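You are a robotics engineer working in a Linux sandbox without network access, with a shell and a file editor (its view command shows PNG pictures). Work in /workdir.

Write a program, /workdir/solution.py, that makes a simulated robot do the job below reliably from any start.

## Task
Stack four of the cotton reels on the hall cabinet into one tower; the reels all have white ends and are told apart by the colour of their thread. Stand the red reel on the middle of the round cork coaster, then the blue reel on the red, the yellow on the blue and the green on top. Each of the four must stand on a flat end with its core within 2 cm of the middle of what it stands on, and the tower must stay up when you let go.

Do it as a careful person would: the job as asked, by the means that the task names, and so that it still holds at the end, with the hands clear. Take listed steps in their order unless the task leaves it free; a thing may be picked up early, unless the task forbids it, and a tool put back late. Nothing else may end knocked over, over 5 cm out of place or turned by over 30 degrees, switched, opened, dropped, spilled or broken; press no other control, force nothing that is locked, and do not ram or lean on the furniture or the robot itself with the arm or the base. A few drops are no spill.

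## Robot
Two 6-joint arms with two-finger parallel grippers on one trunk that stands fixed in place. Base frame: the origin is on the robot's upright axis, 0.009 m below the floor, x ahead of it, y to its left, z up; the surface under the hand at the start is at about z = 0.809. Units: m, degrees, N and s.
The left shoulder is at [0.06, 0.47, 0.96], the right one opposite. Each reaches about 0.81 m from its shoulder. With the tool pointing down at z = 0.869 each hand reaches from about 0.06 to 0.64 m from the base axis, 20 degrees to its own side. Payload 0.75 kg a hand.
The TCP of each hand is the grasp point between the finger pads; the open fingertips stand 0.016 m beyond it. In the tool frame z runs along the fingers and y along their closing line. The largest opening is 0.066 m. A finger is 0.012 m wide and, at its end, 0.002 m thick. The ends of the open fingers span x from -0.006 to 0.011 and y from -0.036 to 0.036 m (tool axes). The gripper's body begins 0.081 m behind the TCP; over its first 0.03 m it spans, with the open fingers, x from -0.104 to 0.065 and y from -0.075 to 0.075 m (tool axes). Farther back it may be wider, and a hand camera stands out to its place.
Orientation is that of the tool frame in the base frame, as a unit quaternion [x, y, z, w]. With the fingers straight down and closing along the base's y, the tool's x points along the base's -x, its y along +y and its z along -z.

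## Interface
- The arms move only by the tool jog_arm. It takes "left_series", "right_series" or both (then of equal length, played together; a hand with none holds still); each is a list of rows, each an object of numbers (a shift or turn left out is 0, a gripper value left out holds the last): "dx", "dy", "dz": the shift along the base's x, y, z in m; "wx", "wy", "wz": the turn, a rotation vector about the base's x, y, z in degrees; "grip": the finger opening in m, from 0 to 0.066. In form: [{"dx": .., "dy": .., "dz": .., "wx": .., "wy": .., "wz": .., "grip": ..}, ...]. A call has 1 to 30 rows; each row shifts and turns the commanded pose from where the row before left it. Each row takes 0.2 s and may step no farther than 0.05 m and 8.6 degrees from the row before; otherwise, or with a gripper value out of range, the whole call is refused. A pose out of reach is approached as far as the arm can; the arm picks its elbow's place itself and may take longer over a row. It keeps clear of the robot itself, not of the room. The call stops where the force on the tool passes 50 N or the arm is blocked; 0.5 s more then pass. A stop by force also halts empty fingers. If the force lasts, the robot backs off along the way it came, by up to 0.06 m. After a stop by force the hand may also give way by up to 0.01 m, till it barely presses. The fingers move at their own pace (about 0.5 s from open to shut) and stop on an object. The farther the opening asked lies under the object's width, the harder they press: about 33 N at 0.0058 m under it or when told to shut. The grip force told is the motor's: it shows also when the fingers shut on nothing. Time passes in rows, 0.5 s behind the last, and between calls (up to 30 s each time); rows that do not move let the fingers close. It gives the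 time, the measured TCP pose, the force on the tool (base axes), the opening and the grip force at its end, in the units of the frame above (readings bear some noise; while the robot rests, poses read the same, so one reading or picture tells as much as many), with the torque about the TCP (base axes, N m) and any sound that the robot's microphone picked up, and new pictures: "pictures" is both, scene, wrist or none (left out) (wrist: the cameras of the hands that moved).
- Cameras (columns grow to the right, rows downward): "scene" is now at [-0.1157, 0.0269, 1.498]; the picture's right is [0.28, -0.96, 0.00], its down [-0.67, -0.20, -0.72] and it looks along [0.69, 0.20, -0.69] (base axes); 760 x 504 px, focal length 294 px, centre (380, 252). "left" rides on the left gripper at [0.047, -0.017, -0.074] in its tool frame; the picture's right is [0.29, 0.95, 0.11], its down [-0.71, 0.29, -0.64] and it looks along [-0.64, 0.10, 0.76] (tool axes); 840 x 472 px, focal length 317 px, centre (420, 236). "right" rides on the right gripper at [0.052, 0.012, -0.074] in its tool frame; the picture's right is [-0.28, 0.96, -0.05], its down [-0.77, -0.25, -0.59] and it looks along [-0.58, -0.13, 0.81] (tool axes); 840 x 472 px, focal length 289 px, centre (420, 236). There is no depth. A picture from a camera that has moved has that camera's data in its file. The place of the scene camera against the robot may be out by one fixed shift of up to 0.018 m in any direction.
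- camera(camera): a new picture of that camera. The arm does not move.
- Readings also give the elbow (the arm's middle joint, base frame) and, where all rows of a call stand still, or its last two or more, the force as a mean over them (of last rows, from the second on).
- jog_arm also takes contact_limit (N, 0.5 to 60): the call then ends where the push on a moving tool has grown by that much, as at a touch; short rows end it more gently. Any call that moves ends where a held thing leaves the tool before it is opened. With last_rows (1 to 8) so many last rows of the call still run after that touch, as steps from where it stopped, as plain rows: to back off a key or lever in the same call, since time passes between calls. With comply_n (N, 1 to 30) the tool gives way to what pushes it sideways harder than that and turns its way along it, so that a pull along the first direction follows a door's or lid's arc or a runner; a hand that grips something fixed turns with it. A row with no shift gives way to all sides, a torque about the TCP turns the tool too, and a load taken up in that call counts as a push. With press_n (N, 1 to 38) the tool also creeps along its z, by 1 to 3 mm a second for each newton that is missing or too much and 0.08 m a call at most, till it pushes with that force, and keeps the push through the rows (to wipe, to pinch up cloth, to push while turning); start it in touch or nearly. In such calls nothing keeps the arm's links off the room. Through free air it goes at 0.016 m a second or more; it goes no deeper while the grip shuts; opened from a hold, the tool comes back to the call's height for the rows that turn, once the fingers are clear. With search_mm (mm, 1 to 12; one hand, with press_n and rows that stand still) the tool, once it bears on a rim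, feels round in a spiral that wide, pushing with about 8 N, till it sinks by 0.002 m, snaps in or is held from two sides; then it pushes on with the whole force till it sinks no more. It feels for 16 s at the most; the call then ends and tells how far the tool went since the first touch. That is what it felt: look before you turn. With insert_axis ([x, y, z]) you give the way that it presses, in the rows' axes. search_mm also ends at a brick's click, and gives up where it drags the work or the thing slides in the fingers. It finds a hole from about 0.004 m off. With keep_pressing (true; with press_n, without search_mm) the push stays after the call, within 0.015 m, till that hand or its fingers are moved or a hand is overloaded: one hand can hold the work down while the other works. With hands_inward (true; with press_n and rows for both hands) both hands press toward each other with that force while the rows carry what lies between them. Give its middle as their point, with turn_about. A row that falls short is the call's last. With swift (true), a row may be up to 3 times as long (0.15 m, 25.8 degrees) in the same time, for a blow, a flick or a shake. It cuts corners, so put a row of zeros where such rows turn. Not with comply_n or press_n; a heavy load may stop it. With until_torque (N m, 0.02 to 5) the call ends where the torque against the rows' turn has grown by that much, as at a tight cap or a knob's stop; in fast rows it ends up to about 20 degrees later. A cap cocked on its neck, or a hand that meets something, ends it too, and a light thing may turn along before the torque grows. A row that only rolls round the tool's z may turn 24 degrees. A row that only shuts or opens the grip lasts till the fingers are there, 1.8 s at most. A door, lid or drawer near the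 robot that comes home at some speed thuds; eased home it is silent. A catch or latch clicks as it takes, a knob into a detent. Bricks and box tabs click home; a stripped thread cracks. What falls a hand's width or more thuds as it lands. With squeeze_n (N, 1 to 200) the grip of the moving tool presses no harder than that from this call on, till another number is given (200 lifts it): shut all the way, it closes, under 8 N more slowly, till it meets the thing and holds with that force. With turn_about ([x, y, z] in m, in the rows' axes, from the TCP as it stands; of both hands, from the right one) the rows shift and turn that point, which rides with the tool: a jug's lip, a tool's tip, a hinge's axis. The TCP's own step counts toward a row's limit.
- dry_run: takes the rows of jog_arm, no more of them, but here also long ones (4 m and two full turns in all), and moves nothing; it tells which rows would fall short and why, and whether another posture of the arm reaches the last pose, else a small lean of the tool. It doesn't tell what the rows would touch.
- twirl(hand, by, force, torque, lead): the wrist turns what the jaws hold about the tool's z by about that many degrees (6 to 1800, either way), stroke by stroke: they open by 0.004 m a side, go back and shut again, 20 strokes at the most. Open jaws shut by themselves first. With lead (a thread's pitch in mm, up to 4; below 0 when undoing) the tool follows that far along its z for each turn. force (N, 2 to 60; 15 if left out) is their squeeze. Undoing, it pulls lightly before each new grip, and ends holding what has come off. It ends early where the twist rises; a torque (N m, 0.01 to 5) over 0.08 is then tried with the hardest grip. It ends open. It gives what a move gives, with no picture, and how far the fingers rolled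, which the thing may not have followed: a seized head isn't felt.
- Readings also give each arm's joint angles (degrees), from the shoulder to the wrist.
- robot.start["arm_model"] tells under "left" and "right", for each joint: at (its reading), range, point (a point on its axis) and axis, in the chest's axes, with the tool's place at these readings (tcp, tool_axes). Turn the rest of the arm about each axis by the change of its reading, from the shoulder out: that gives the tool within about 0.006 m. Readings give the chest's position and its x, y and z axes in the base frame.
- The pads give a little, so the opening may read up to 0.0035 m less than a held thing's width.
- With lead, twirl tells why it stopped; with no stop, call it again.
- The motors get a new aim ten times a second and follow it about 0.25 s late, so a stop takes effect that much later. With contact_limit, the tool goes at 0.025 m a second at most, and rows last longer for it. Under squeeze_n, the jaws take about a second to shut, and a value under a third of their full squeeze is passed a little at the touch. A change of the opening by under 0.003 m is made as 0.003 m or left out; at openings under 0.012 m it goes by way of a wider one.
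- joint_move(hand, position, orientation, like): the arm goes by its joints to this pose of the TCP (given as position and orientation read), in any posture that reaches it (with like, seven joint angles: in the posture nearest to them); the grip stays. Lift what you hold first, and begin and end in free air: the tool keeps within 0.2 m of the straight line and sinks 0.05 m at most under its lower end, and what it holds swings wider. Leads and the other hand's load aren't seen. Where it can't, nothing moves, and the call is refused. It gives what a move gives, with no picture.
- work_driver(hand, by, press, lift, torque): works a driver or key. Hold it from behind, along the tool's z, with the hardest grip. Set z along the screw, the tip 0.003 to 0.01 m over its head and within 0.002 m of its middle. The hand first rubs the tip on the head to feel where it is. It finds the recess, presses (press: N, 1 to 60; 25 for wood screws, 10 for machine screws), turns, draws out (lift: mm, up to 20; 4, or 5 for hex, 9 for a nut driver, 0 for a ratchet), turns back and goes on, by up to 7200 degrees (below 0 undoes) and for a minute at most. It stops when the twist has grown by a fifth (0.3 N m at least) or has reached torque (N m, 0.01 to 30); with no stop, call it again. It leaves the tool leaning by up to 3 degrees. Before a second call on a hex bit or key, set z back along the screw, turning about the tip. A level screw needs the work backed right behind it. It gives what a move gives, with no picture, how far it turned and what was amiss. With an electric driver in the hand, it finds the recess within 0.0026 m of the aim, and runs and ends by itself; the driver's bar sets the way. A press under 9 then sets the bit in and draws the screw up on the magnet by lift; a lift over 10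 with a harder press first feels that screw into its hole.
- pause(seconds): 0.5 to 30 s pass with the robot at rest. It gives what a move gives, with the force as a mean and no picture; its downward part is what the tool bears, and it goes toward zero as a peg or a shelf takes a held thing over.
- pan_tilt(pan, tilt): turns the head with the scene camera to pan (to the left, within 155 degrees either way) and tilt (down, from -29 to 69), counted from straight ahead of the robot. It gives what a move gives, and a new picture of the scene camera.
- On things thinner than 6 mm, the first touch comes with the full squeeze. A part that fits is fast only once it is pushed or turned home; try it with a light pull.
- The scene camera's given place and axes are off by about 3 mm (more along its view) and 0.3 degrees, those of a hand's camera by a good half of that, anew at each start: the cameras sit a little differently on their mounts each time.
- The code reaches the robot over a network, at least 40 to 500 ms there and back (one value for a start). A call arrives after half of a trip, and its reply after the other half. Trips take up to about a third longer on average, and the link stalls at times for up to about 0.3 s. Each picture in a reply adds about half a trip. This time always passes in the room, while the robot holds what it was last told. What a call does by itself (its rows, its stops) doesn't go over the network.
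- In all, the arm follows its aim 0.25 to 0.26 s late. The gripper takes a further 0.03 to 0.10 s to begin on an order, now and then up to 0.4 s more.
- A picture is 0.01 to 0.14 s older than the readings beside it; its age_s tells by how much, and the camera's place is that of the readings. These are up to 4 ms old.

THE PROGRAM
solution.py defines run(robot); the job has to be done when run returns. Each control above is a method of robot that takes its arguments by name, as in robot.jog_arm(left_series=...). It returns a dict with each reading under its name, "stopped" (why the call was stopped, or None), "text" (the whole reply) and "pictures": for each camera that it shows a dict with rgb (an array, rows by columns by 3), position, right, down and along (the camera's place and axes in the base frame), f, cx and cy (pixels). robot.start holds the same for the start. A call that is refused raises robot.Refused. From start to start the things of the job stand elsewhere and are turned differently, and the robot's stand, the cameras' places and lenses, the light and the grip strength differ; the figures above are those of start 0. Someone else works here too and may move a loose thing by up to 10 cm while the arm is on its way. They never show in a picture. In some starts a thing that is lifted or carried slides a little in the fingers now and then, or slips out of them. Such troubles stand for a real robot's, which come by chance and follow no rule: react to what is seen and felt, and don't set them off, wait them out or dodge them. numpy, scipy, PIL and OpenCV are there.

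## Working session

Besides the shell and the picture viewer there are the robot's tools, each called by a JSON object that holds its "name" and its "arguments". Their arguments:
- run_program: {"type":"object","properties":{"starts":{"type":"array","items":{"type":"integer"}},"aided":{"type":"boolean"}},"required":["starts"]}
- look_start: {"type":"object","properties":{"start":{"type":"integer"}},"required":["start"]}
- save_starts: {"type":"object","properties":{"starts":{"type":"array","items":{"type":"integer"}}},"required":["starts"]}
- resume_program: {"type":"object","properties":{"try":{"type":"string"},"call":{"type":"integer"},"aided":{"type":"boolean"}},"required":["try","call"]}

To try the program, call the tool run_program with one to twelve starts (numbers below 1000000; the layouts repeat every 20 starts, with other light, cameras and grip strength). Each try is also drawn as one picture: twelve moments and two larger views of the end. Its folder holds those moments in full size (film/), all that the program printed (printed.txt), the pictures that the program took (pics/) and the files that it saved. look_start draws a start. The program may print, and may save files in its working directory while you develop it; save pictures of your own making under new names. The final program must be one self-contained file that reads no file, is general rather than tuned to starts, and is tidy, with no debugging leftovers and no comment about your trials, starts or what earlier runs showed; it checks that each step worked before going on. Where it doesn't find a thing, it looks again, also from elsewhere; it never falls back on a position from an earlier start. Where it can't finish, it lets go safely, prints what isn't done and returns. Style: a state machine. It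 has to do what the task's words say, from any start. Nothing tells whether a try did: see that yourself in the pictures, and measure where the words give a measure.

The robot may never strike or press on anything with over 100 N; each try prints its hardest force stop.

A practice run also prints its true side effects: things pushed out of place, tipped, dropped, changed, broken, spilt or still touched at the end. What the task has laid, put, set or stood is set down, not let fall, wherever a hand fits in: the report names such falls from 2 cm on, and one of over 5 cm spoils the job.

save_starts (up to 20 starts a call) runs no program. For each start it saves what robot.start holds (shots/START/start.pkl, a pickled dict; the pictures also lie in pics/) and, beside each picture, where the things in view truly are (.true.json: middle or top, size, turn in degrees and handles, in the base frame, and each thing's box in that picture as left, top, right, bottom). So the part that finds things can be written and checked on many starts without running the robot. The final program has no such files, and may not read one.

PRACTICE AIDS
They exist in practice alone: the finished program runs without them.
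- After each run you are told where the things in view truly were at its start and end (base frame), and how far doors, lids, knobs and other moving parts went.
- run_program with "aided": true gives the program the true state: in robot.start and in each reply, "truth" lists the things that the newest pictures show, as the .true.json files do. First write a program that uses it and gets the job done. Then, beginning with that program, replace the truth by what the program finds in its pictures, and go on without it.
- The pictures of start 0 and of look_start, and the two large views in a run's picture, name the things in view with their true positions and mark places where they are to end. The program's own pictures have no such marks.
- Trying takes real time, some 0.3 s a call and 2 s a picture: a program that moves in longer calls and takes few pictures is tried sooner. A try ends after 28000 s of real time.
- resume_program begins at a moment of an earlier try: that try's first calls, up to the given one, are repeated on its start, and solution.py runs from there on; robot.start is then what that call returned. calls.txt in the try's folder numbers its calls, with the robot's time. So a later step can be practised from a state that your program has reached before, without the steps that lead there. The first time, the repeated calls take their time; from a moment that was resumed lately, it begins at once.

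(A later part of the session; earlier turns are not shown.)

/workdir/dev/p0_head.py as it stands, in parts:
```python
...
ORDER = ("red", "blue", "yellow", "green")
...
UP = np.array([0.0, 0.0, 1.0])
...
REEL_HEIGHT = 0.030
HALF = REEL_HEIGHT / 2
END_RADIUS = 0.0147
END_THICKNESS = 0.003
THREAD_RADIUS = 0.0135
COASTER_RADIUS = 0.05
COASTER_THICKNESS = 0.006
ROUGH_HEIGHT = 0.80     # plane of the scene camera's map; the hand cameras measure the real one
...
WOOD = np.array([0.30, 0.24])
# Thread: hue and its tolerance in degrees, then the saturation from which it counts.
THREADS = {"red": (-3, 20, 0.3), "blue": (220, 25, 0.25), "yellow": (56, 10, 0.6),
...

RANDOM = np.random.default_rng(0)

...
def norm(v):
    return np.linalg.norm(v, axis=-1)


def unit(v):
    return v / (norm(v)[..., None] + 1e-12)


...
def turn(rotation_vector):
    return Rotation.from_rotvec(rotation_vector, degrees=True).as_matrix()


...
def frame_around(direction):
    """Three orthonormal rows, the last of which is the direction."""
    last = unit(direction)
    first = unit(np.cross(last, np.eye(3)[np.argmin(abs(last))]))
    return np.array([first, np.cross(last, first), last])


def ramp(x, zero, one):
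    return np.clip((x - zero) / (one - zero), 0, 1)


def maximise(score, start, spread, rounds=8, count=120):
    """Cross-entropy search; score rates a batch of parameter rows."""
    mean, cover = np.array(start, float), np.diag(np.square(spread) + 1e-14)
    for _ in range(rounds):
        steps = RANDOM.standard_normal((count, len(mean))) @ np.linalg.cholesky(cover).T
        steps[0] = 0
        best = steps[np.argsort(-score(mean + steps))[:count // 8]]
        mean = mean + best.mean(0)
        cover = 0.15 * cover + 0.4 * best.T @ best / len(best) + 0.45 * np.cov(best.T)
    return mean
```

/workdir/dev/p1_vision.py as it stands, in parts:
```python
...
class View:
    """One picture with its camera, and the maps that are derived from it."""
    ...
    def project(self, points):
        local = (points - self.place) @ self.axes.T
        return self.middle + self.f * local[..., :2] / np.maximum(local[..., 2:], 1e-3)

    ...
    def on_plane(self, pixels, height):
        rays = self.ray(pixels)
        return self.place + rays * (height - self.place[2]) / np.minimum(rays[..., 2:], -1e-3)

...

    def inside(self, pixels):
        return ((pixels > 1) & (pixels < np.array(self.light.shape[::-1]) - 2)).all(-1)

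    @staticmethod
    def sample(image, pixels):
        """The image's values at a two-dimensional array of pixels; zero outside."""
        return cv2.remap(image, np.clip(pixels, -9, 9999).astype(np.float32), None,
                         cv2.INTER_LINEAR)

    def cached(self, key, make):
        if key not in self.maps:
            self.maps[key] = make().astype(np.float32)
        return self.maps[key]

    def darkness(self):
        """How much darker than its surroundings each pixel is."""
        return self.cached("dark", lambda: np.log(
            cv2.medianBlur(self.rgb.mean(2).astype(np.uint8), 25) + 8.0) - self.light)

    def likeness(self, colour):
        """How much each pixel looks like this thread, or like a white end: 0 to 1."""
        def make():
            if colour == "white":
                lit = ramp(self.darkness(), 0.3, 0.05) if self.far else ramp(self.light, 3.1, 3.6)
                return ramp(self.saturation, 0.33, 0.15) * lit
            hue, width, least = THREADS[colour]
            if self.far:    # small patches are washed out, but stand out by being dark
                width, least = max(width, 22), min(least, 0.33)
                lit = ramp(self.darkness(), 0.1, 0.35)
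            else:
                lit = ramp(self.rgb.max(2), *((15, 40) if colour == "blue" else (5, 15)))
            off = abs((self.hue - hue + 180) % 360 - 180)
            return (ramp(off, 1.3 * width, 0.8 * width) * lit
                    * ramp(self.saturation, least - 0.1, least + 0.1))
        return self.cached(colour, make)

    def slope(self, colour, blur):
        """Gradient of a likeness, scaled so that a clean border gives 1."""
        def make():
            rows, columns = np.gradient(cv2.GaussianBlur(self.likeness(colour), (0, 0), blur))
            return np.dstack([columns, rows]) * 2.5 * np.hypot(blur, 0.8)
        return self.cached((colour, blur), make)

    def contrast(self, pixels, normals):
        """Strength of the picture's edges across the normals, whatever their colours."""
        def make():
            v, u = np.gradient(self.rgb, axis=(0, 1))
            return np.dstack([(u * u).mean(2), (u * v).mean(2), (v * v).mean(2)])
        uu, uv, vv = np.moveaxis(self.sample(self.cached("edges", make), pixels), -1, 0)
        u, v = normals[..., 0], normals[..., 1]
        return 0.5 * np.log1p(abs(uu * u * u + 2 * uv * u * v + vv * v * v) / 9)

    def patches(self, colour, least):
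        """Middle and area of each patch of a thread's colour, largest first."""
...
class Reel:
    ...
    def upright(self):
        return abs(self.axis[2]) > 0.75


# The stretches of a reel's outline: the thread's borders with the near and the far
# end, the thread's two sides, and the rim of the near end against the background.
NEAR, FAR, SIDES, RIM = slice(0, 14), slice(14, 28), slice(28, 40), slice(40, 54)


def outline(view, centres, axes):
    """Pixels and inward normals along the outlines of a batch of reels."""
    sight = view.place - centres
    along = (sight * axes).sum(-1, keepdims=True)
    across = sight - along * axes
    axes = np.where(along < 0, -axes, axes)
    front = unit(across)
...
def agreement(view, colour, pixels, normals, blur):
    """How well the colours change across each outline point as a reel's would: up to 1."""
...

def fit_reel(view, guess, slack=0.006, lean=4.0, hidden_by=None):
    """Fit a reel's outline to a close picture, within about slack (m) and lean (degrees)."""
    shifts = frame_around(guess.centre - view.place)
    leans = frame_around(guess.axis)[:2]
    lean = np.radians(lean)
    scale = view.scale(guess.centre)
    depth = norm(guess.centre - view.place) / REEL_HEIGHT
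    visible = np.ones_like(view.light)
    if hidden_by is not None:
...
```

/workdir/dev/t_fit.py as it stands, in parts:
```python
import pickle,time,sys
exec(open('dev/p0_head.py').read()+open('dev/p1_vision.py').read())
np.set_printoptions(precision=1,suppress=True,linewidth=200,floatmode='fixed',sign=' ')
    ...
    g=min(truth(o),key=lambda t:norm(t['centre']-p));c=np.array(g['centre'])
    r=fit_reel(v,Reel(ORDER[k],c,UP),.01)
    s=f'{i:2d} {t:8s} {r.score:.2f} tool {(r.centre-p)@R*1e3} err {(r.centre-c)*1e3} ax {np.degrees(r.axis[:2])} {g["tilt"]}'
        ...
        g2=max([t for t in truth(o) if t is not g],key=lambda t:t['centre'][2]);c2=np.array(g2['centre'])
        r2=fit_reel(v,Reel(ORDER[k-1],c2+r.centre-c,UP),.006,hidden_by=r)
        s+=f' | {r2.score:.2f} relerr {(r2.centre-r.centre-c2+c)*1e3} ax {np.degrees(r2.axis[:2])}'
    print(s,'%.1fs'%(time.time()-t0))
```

View /workdir/dev/w.png

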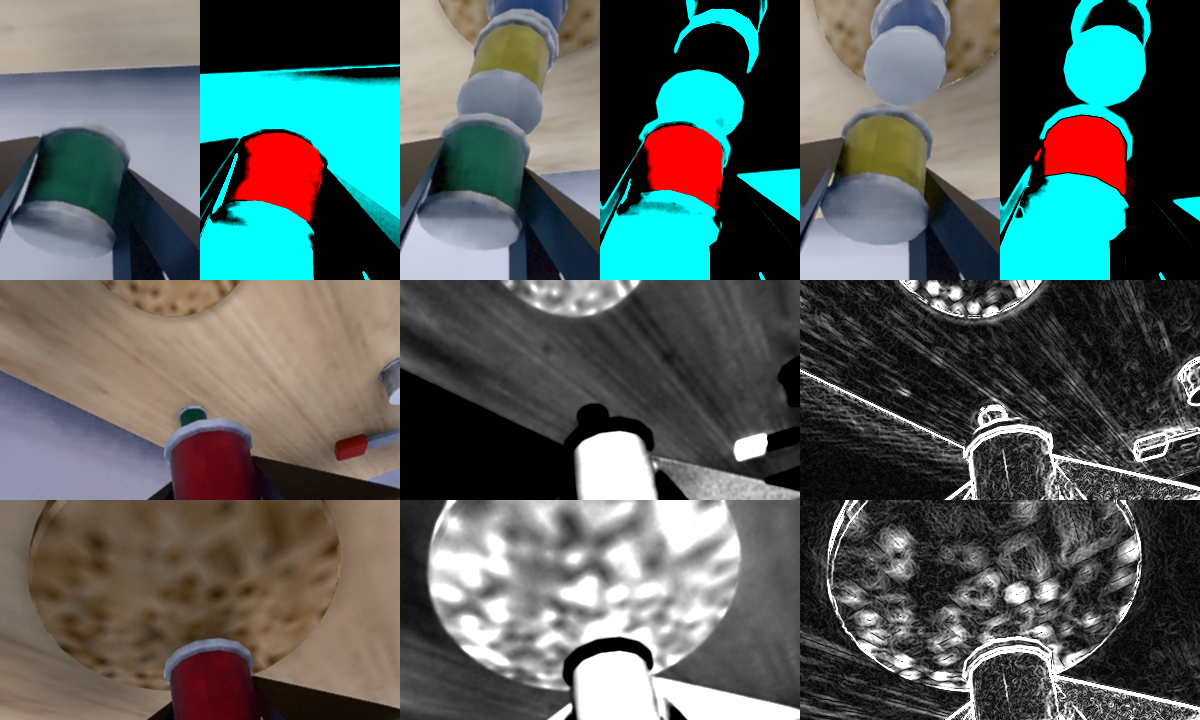

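```bash
cd /workdir; python - <<'E'
s=open('dev/p1_vision.py').read()
a=s.index('    def likeness(');b=s.index('    def slope(')
s=s[:a]+'''    def likeness(self, colour):
        """How much each pixel looks like a thread, a white end, cork or wood: 0 to 1."""
        def near_hue(hue, width):
            return ramp(abs((self.hue - hue + 180) % 360 - 180), 1.3 * width, 0.8 * width)

        def make():
            if colour == "white":
                lit = ramp(self.darkness(), 0.3, 0.05) if self.far else ramp(self.light, 3.1, 3.6)
                return ramp(self.saturation, 0.33, 0.15) * lit
            if colour == "wood":
                return near_hue(WOOD_HUE, 18) * ramp(self.saturation, 0.12, 0.24)
            if colour == "cork":
                return near_hue(WOOD_HUE, 10) * ramp(self.saturation - norm(WOOD), 0, 0.17)
            hue, width, pale, full = THREADS[colour]
            if self.far:    # small patches are washed out, but stand out by being dark
                return (near_hue(hue, max(width, 22)) * ramp(self.saturation, 0.17, 0.4)
                        * ramp(self.darkness(), 0.1, 0.35))
            lit = ramp(self.rgb.max(2), 12, 40) if colour == "blue" else 1   # not the fingers
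            return near_hue(hue, width) * ramp(self.saturation, pale, full) * lit
        return self.cached(colour, make)

'''+s[b:]
s=s.replace("v, u = np.gradient(self.rgb, axis=(0, 1))","v, u = np.gradient(8 * np.sqrt(self.rgb + 8), axis=(0, 1))").replace("vv * v * v) / 9)","vv * v * v))")
s=s.replace('''    def inside(self, pixels):
        return ((pixels > 1) & (pixels < np.array(self.light.shape[::-1]) - 2)).all(-1)
''','''    def visible(self, hidden_by=None):
        """A mask of the picture without its border and without a reel in the foreground."""
        mask = np.zeros_like(self.light)
        mask[4:-4, 4:-4] = 1
        if hidden_by is not None:
            corners = self.project(hidden_by.points(0.0005)).round().astype(np.int32)
            cv2.fillConvexPoly(mask, cv2.convexHull(corners), 0)
        return mask
''')
s=s.replace('''        return abs(self.axis[2]) > 0.75
''','''        return abs(self.axis[2]) > 0.75

    def points(self, grow=0.0):
        """Points round the ends and the waist."""
        around, height = np.meshgrid(np.radians(np.arange(0, 360, 22.5)), [-1, 0, 1])
        radius = END_RADIUS + grow
        local = np.stack([radius * np.cos(around), radius * np.sin(around),
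                          (HALF + grow) * height], -1)
        return self.centre + local.reshape(-1, 3) @ frame_around(self.axis)

    def moved(self, shift, rotation=np.eye(3)):
        """This reel turned about the origin, then shifted."""
        return Reel(self.colour, rotation @ self.centre + shift, rotation @ self.axis, self.score)
''')
a=s.index('def fit_reel(')
s=s[:a]+'''def fit_reel(view, guess, slack, lean, hidden_by=None):
    """Fit a reel's outline to a close picture, within about slack (m) and lean (degrees)."""
    shifts = frame_around(guess.centre - view.place)
    leans = frame_around(guess.axis)[:2]
    lean = np.radians(lean)
    scale = view.scale(guess.centre)
    depth = norm(guess.centre - view.place) / REEL_HEIGHT
    doubt = np.array([2 * slack, 2 * slack, 2 * slack, lean, lean])
    visible = view.visible(hidden_by)

    def pose(x):
        return guess.centre + x[:, :3] @ shifts, unit(guess.axis + x[:, 3:] @ leans)

    def score(x, blur, sharp):
        pixels, normals = outline(view, *pose(x))
        fits = agreement(view, guess.colour, pixels, normals, blur) * view.sample(visible, pixels)
        if sharp is not None:
            fits = 0.6 * sharp * (fits + view.contrast(pixels, normals))
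        return fits.mean(1) - 0.01 * np.square(x / doubt).sum(1)

    def refine(x, reach, sharp=None):
        blur, sway = max(1.0, round(0.6 * reach * scale)), min(lean, 40 * reach)
        spread = [reach, reach, min(reach, 0.003) * depth, sway, sway]
        return maximise(lambda rows: score(rows, blur, sharp), x, spread)

    x = refine(refine(np.zeros(5), slack), 0.0016)
    x = refine(x, 0.0007, view.sample(visible, outline(view, *pose(x[None]))[0]))
    centres, axes = pose(x[None])
    pixels, normals = outline(view, centres, axes)
    weights = view.sample(visible, pixels)
    weights[:, RIM] *= 0.4
    fits = agreement(view, guess.colour, pixels, normals, max(1.0, round(0.0006 * scale)))
    return Reel(guess.colour, centres[0], axes[0], (fits * weights).sum() / max(weights.sum(), 24))


def search_reel(view, expected, within, hidden_by=None):
    """Find a reel, standing or lying, in a close picture near where it is expected."""
    scale = view.scale(expected.centre)
    full_area = 4 * THREAD_RADIUS * (HALF - END_THICKNESS) * scale ** 2
    lying = [(np.array([np.cos(a), np.sin(a), 0]), 20) for a in np.radians(range(0, 180, 30))]
    best = None
    for middle, area in view.patches(expected.colour, 0.06 * full_area)[:5]:
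        centre = view.on_plane(middle, expected.centre[2])
        if norm(centre - expected.centre) > within + 0.03 or area > 5 * full_area:
            continue
        for axis, lean in [(UP, 5)] + lying:
            thread = outline(view, centre[None], axis[None])[0][0, :RIM.start].mean(0)
            guess = Reel(expected.colour, view.on_plane(2 * middle - thread, centre[2]), axis)
            reel = fit_reel(view, fit_reel(view, guess, 0.008, lean, hidden_by), 0.003, 5, hidden_by)
            if norm(reel.centre - expected.centre) < within and reel.score > (
                    best.score if best else FAIR_FIT):
                best = reel
                if best.score > GOOD_FIT:
                    return best
    return best


def match_far_reel(view, colour, centre, axes, within=0.012, rim=True):
    """The best match of a reel in a distant picture, on a level grid about a centre."""
    centres = centre + level_grid(within, 0.0015)
    best = None
    for axis in axes:
        pixels, normals = outline(view, centres, np.tile(axis, (len(centres), 1)))
        scores = agreement(view, colour, pixels, normals, 0.9)[:, :None if rim else RIM.start]
        scores = scores.mean(1)
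        if best is None or scores.max() > best.score:
            best = Reel(colour, centres[scores.argmax()], axis, scores.max())
    return best


# ---------------------------------------------------------------- the coaster in a picture

RING = np.array([[np.cos(a), np.sin(a), 0] for a in np.radians(range(0, 360, 5))])


def find_coaster(view, expected, within, hidden_by=None):
    """The middle of the coaster's top face, or None."""
    visible = view.visible(hidden_by) * (view.light > 3.5)
    visible = cv2.erode(cv2.dilate(visible, np.ones((5, 5))), np.ones((7, 7)))
    cork = view.likeness("cork") * visible

    def corkiness(centres, radii):
        offsets = np.concatenate([COASTER_RADIUS * r * RING[::4] for r in radii])
        pixels = view.project(centres[:, None] + offsets)
        return view.sample(cork, pixels).sum(1) / (view.sample(visible, pixels).sum(1) + 4)

    def rim(centres):
        """The outline runs round the top face behind, and round the foot in front."""
        front = (view.place - centres) @ RING.T > COASTER_RADIUS
        points = centres[:, None] + COASTER_RADIUS * RING - COASTER_THICKNESS * front[..., None] * UP
        pixels = view.project(points)
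        ahead = view.project(points + 0.001 * np.cross(UP, RING))
        return pixels, unit(ahead - pixels)[..., ::-1] * [1, -1]

    def score(centres, blur, weights, sharp=0.0):
        pixels, normals = rim(centres)
        fits = (view.sample(view.slope("cork", blur), pixels) * normals).sum(-1)
        fits = fits + sharp * view.contrast(pixels, normals)
        return (fits * weights).sum(1) / max(weights.sum(), len(RING) / 3)

    centres = expected + level_grid(within, 0.005)
    rough = corkiness(centres, (0.3, 0.6, 0.85)) - corkiness(centres, (1.2, 1.4))
    centre = centres[rough.argmax()]
    for reach, sharp in ((0.005, 0.0), (0.002, 0.1), (0.001, 0.4)):
        blur = max(1.0, round(0.5 * reach * view.scale(centre)))
        weights = view.sample(visible, rim(centre[None])[0])
        centre = maximise(lambda rows: score(rows, blur, weights, sharp), centre,
                          [reach, reach, 0 if view.far else reach])
    blur = max(1.0, round(0.0015 * view.scale(centre)))
    find_coaster.last = (rough.max(), score(centre[None], blur, weights)[0])
    return centre if score(centre[None], blur, weights)[0] > 0.2 else None


# ---------------------------------------------------------------- the map of the cabinet top

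class Map:
    """What the scene camera shows of the cabinet top, laid out at ROUGH_HEIGHT."""

    MIDDLE = np.array([0.4, 0.0, ROUGH_HEIGHT])

    def __init__(self, view):
        self.find_edges(view)
        self.find_tower(view)
        self.candidates = {c: self.find_loose(view, c) for c in ORDER[len(self.tower):]}
        self.find_clutter(view)

    def find_edges(self, view):
        """The back edge, along which the wall runs, and the front edge."""
        depths, lengths = np.arange(0.15, 0.8, 0.002), np.arange(-0.35, 0.4, 0.01)

        def profile(image, normal):
            points = depths[:, None, None] * normal + lengths[:, None] * np.cross(UP, normal)
            return view.sample(image, view.project(points + ROUGH_HEIGHT * UP))

        normals = [turn(UP * yaw)[:, 0] for yaw in np.arange(-15, 15.1, 0.5)]
        drops = np.array([-ndimage.gaussian_filter1d(
            profile(view.likeness("wood"), n).mean(1), 1.5, order=1) for n in normals])
        best, at = np.unravel_index(drops.argmax(), drops.shape)
        self.to_wall, self.back = normals[best], depths[at]
        rise = np.median(ndimage.gaussian_filter1d(
            profile(view.light, self.to_wall), 1.5, axis=0, order=1), axis=1)
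        steps = depths[(rise > 0.03) & (depths < self.back - 0.2)]
        self.front = steps.max() if len(steps) else DECK_EDGE + 0.06

    def on_top(self, points, margin=0.0):
        depth = points @ self.to_wall
        return (depth > self.front + margin) & (depth < self.back - margin)

    def find_tower(self, view):
        """The coaster and the reels that stand on it in the right order."""
        self.coaster = find_coaster(view, self.MIDDLE + COASTER_THICKNESS * UP, 0.35)
        self.tower = []
        if self.coaster is None:
            return
        centre = self.coaster + HALF * UP
        for colour in ORDER:
            reel = match_far_reel(view, colour, centre, [UP], 0.015, rim=False)
            if reel.score < FAR_FIT:
                break
            self.tower.append(reel)
            centre = reel.centre + REEL_HEIGHT * UP

    def find_loose(self, view, colour):
        """The places where a loose reel of this colour may be, best first."""
        lying = RING[:len(RING) // 2:3]
        found = []
        for middle, area in view.patches(colour, 8):
            centre = view.on_plane(middle, ROUGH_HEIGHT + HALF)
            if (self.on_top(centre, -0.015) and abs(centre[1]) < 0.6
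                    and area < 1.5 * (REEL_HEIGHT * view.scale(centre)) ** 2):
                standing = match_far_reel(view, colour, centre, [UP], 0.018)
                fallen = match_far_reel(view, colour, centre, lying, 0.009)
                found.append(standing if standing.score > 0.85 * fallen.score else fallen)
        return sorted((r for r in found if r.score > FAR_FIT), key=lambda r: -r.score)

    def find_clutter(self, view):
        """Ground points of whatever is neither wood nor cork."""
        points = (self.MIDDLE + level_grid(0.54, 0.006)).reshape(181, 181, 3)
        other = view.sample(view.likeness("wood"), view.project(points)) < 0.3
        self.clutter = points[ndimage.binary_opening(other & self.on_top(points, 0.008),
                                                     np.ones((2, 2)))]


'''
open('dev/p1_vision.py','w').write(s)
s=open('dev/p0_head.py').read()
a=s.index('# Thread: hue');b=s.index('RANDOM =')
s=s[:a]+'''WOOD_HUE = 38
# Thread: hue and its tolerance in degrees; the saturation where it begins to count, and in full.
THREADS = {"red": (-3, 22, 0.25, 0.9), "blue": (220, 25, 0.2, 0.75),
           "yellow": (56, 11, 0.5, 0.9), "green": (149, 24, 0.2, 0.75)}
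# Least scores of a reel's outline: in the scene camera; in a hand camera, fair and beyond doubt.
FAR_FIT, FAIR_FIT, GOOD_FIT = 0.3, 0.45, 0.7

DECK_EDGE, DECK_HEIGHT = 0.18, 0.84     # the platform that carries the arms

'''+s[b:]
s=s.replace('''def ramp(''','''def level_grid(within, step):
    """Horizontal offsets that fill a square."""
    line = step * np.arange(-round(within / step), round(within / step) + 1)
    return np.stack(np.meshgrid(line, line, [0.0]), -1).reshape(-1, 3)


def ramp(''').replace("rounds=8, count=120","rounds=12, count=200")
open('dev/p0_head.py','w').write(s)
E
sed -i 's/Reel(ORDER\[k\],c,UP),.01)/Reel(ORDER[k],c,UP),.008,4)/; s/,.006,hidden_by=r)/,.004,3,hidden_by=r)/' dev/t_fit.py
python - <<'E'
s=open('/workdir/dev/t_fit.py').read()
s=s.replace("    print(s,'%.1fs'","""    if (t.startswith('gap') or t=='over') and not k:
        co=np.array([.417,.074,.815]);q=find_coaster(v,co+r.centre-c+[.01,.01,.004],.05,r);s+=f' coaster {None if q is None else (q-r.centre-co+c)*1e3} {np.array(find_coaster.last)*100}'
    print(s,'%.1fs'""")
open('/workdir/dev/t_fit.py','w').write(s)
E
python dev/t_fit.py run | sed 's/  */ /g' | grep -e coaster -e '^4[1-6]' -e '^5[4-9]' -e '^6'
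cat > dev/t_map2.py <<'E'
import pickle,time,sys,json
exec(open('dev/p0_head.py').read()+open('dev/p1_vision.py').read())
for i in range(20):
    s=pickle.load(open(f'shots/{i}/start.pkl','rb'));T=json.load(open(f'shots/{i}/pics/000_scene.true.json'))['things']
    t0=time.time();m=Map(View(s['pictures']['scene'],True))
    co=np.array([t['centre'] for t in T if t['name']=='coaster'][0])+[0,0,.003];rs=[np.array(t['centre']) for t in T if t['name']=='cotton reel']
    sh=co-m.coaster if m.coaster is not None else np.zeros(3)
    print(i,'%.3f %.3f'%(m.back,m.back-m.front),(sh*1e3).round().astype(int),'%.2f %.2f'%find_coaster.last,len(m.tower),'|'.join(' '.join('%.2f%s/%d'%(r.score,'' if r.upright else 'L',1e3*norm(r.centre+sh-rs[k])) for r in m.candidates[c]) for k,c in enumerate(ORDER) if c in m.candidates),len(m.clutter),'%.1fs'%(time.time()-t0))
E
python dev/t_map2.py
```

```text
 7 over 0.69 tool [ 4.7 1.4 8.4] err [ 3.5 -0.2 -2.5] ax [ 2.6 -0.6] 1 coaster [-13.1 1.1 3.5] [ 61.9 69.5] 0.3s
 8 gap0.03 0.70 tool [ 4.7 1.4 8.3] err [ 4.7 -1.0 -2.1] ax [ 2.2 -0.9] 1 coaster [-10.2 -2.1 0.5] [ 70.3 67.6] 0.3s
 9 gap0.015 0.78 tool [ 4.8 1.1 7.8] err [ 5.1 -1.0 -1.5] ax [ 2.1 -1.1] 1 coaster [-10.1 -2.8 1.2] [ 73.6 57.6] 0.3s
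10 gap0.015 0.77 tool [ 4.8 1.1 7.7] err [ 4.8 -1.2 -1.5] ax [ 2.1 -1.0] 1 coaster [-9.2 -2.5 1.2] [ 74.3 58.0] 0.3s
11 gap0.008 0.79 tool [ 4.9 1.2 8.1] err [ 5.2 -0.8 -1.7] ax [ 2.1 -1.0] 1 coaster [-9.9 -3.5 1.3] [ 74.6 52.5] 0.3s
12 gap0.003 0.80 tool [ 5.1 1.5 7.9] err [ 4.8 -1.2 -2.4] ax [ 2.3 -0.7] 1 coaster [ 4.7 1.1 -8.2] [ 76.7 51.4] 0.3s
13 gap0 0.81 tool [ 4.6 1.2 7.9] err [ 5.0 -1.2 -2.1] ax [ 2.3 -0.7] 1 coaster [ 2.1 0.8 -6.1] [ 75.7 46.5] 0.3s
41 gap0.03 0.61 tool [ 0.4 2.4 12.6] err [ 5.0 -1.8 -3.8] ax [-0.8 1.4] 3 | 0.43 relerr [ 0.8 1.1 -0.6] ax [-2.2 -0.8] 0.3s
42 gap0.015 0.64 tool [ 0.4 2.5 12.6] err [ 4.6 -1.8 -3.8] ax [-0.7 1.4] 3 | 0.56 relerr [ 0.1 1.1 0.7] ax [-2.3 -0.4] 0.3s
43 gap0.015 0.66 tool [ 0.4 2.7 12.5] err [ 5.3 -1.7 -4.2] ax [-0.4 1.1] 2 | 0.59 relerr [ 0.7 -0.3 -2.1] ax [-1.3 -0.6] 0.3s
44 gap0.008 0.66 tool [ 0.5 2.8 12.2] err [ 5.5 -2.0 -3.2] ax [-0.2 0.9] 2 | 0.61 relerr [ 1.2 -0.5 -4.2] ax [-1.0 -1.0] 0.3s
45 gap0.003 0.67 tool [ 0.3 2.6 12.3] err [ 5.2 -1.7 -3.4] ax [-0.2 0.9] 2 | 0.61 relerr [ 1.1 -0.8 -3.4] ax [-1.2 -1.0] 0.3s
46 gap0 0.68 tool [ 0.4 2.4 12.5] err [ 5.2 -2.3 -3.3] ax [-0.2 0.9] 2 | 0.62 relerr [ 0.6 0.1 -2.6] ax [-1.3 -0.8] 0.3s
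54 shut 0.47 tool [-3.9 1.8 9.2] err [ 4.5 -2.4 -2.3] ax [-1.0 -1.4] 0 0.2s
55 lift 0.53 tool [-3.9 2.2 9.6] err [ 5.4 -2.0 -3.4] ax [ 0.6 -1.8] 1 0.2s
56 over 0.53 tool [-2.5 2.5 12.3] err [ 4.4 -2.4 -3.6] ax [ 0.0 1.4] 3 0.2s
57 gap0.03 0.52 tool [-2.6 2.3 12.7] err [ 4.7 -2.9 -3.2] ax [-0.7 2.3] 4 | 0.54 relerr [ 1.6 2.1 -1.1] ax [-0.9 -1.5] 0.3s
58 gap0.015 0.53 tool [-2.7 2.7 12.3] err [ 4.7 -3.1 -3.1] ax [-1.4 3.2] 4 | 0.65 relerr [ 1.7 1.7 -1.3] ax [-1.3 -0.9] 0.3s
59 gap0.015 0.52 tool [-2.8 2.4 12.4] err [ 5.1 -2.7 -3.2] ax [-1.6 3.2] 4 | 0.66 relerr [ 1.0 1.0 -1.0] ax [-1.3 -0.8] 0.3s
60 gap0.008 0.53 tool [-2.9 2.4 12.4] err [ 4.4 -3.0 -3.3] ax [-1.6 3.2] 4 | 0.71 relerr [ 1.9 0.7 -1.3] ax [-1.3 -1.2] 0.3s
61 gap0.003 0.52 tool [-2.4 2.5 12.4] err [ 4.4 -3.3 -2.9] ax [-1.6 3.3] 4 | 0.71 relerr [ 1.1 1.2 -1.3] ax [-1.6 -1.3] 0.3s
62 gap0 0.51 tool [-2.8 2.8 12.6] err [ 4.6 -2.4 -2.8] ax [-1.6 3.1] 4 | 0.73 relerr [ 1.1 1.0 -0.4] ax [-1.5 -1.0] 0.3s
63 open 0.65 tool [-3.4 1.6 14.3] err [ 5.6 -3.0 -3.1] ax [-1.3 -1.2] 0 0.2s
0 0.584 0.320 [-11 -15   9] 0.70 0.74 0 0.74/2 0.46L/515|0.73/4 0.43L/296|0.71/0|0.64/3 2044 0.8s
1 0.552 0.316 [  8 -10  -3] 0.71 0.74 0 0.62/1 0.48L/499|0.64/1|0.68/2 0.42/224|0.57/3 2122 0.9s
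2 0.600 0.320 [-5  9  6] 0.63 0.68 0 0.83/2 0.33L/515|0.74/3 0.36L/218 0.33/110 0.33L/304 0.32L/114 0.32/205 0.32L/369|0.77/1|0.71/2 1729 1.4s
3 0.558 0.312 [11 14 -9] 0.65 0.65 0 0.68/3 0.50L/536 0.47L/640|0.56/3|0.70/2|0.58/2 1865 0.9s
4 0.556 0.318 [-2 10  8] 0.64 0.64 0 0.72/3 0.33L/481|0.65/2|0.74/1 0.33/340|0.70/3 1620 0.9s
5 0.604 0.318 [-14   7   8] 0.69 0.69 0 0.71/3 0.42L/513|0.76/2|0.80/0 0.35L/23|0.77/1 1799 1.0s
6 0.550 0.318 [-7 -9  3] 0.65 0.70 0 0.76/1 0.34L/560|0.70/1 0.36L/381 0.35L/417|0.69/0|0.68/0 1622 1.0s
7 0.608 0.316 [-2 10  2] 0.63 0.65 0 0.69/0 0.36L/524|0.62/0 0.31L/105|0.72/1|0.64/1 1606 1.0s
8 0.578 0.320 [-19   0   8] 0.67 0.66 0 0.65/2 0.35L/446|0.60/2|0.73/3 0.35L/413|0.62/4 1680 0.8s
9 0.540 0.314 [ 7 10 -4] 0.70 0.72 0 0.73/1 0.48L/461 0.38L/658|0.65/1 0.36/64|0.70/1|0.60/1 1922 1.1s
10 0.570 0.314 [ 0 14 -6] 0.65 0.71 0 0.68/0 0.32L/495|0.67/2|0.65/1|0.66/2 1998 0.9s
11 0.560 0.312 [-1 -8 -3] 0.56 0.60 0 0.66/3 0.39L/481|0.58/4 0.36L/347 0.36L/486 0.35L/350|0.70/2 0.39/228|0.58/2 1630 0.8s
12 0.570 0.314 [  0 -14  -4] 0.68 0.72 0 0.75/0 0.42L/524|0.68/1 0.37L/242 0.34L/148|0.79/2|0.61/2 0.37L/249 0.33L/261 1815 1.0s
13 0.612 0.320 [ 3 -3  6] 0.64 0.68 0 0.74/1 0.34L/467|0.70/2 0.46L/202 0.42L/401|0.75/1 0.35/288 0.35/359|0.70/2 2175 1.1s
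14 0.602 0.318 [ -9 -11   7] 0.64 0.64 0 0.71/1 0.35L/521|0.74/3 0.48/234 0.41/246 0.35L/381 0.32L/246 0.32L/127|0.76/1|0.67/1 1899 1.1s
15 0.596 0.322 [ 1 -6  6] 0.65 0.60 0 0.66/4 0.46L/420|0.59/1 0.38L/256 0.31/240 0.31/632|0.68/3 0.51/159|0.67/2 1858 1.2s
16 0.636 0.310 [13 10 -5] 0.65 0.68 0 0.69/4 0.39L/459|0.64/1 0.40L/276 0.39/179 0.39L/283 0.36L/142 0.35L/323|0.67/3 0.32/258|0.59/4 2072 1.3s
17 0.596 0.318 [-18   5   5] 0.64 0.69 0 0.76/0 0.45L/533|0.72/0|0.80/0 0.38/242|0.65/2 1653 0.9s
18 0.572 0.318 [-1  7  4] 0.68 0.70 0 0.71/2 0.43L/441 0.34/636|0.61/4 0.44L/84 0.32/226 0.31L/346|0.63/2|0.37/3 1711 1.0s
19 0.566 0.316 [-19  -7   9] 0.71 0.64 0 0.77/3 0.35L/544|0.70/3|0.68/0 0.35L/523|0.57/3 1704 1.4s
```

```bash
cd /workdir; cat > dev/t_ov.py <<'E'
import pickle,time,sys
exec(open('dev/p0_head.py').read()+open('dev/p1_vision.py').read())
L=pickle.load(open('runs/002_start0/log.pkl','rb'))
def truth(o): return [t for t in o['truth'] if t['name']=='cotton reel']
out=[]
for i,k in[(8,0),(44,2)]:
    t,h,_,_,o=L[i];v=View(o['pictures'][h]);p=np.array(o[h+'_position'])
    print([(t['name'],t['centre'],t.get('tilt')) for t in o['truth']])
    im=cv2.resize((255*(v.rgb/255)**.6).astype(np.uint8),None,fx=3,fy=3)
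    def dots(px,col):
        for q in px.reshape(-1,2): cv2.circle(im,(int(q[0]*3+1.5),int(q[1]*3+1.5)),2,col,-1)
    g=min(truth(o),key=lambda t:norm(t['centre']-p));c=np.array(g['centre'])
    r=fit_reel(v,Reel(ORDER[k],c,UP),.008,4);dots(outline(v,r.centre[None],r.axis[None])[0],(0,255,0))
    if k:
        c2=np.array(max([t for t in truth(o) if t is not g],key=lambda t:t['centre'][2])['centre'])
        r2=fit_reel(v,Reel(ORDER[k-1],c2+r.centre-c,UP),.004,3,r);dots(outline(v,r2.centre[None],r2.axis[None])[0],(255,0,0))
        out.append(im[:750,1100:1750])
    else:
        co=np.array([.417,.074,.815]);q=find_coaster(v,co+r.centre-c+[.01,.01,.004],.05,r)
        dots(v.project(q+RING*.05),(255,0,0));dots(v.project(co+r.centre-c+RING*.05),(0,0,255));out.append(im[:750,600:1700])
cv2.imwrite('dev/w.png',np.hstack(out)[...,::-1])
E
python dev/t_ov.py
```

```text
[('cotton reel', [0.415, 0.077, 0.864], 1), ('coaster', [0.417, 0.074, 0.812], 0), ('cotton reel', [0.373, -0.043, 0.824], 0), ('cotton reel', [0.293, 0.155, 0.824], 0), ('cotton reel', [0.52, 0.19, 0.824], 0), ('cotton reel', [0.352, 0.298, 0.824], 0), ('top hall cabinet drawer', [0.361, 0.077, 0.644], None), ('meter key', [0.41, 0.405, 0.818], 90), ('glue stick', [0.553, 0.382, 0.857], 0), ('key bowl', [0.403, -0.278, 0.824], 0)]
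[('cotton reel', [0.416, 0.071, 0.83], 0), ('coaster', [0.416, 0.072, 0.812], 0), ('cotton reel', [0.418, 0.074, 0.86], 0), ('cotton reel', [0.416, 0.076, 0.896], 2), ('cotton reel', [0.52, 0.19, 0.824], 0), ('cotton reel', [0.352, 0.298, 0.824], 0), ('top hall cabinet drawer', [0.361, 0.077, 0.644], None), ('key bowl', [0.403, -0.278, 0.824], 0), ('meter key', [0.41, 0.405, 0.818], 90), ('glue stick', [0.553, 0.382, 0.857], 0), ('room thermostat dial', [0.531, -0.384, 1.339], None)]
```

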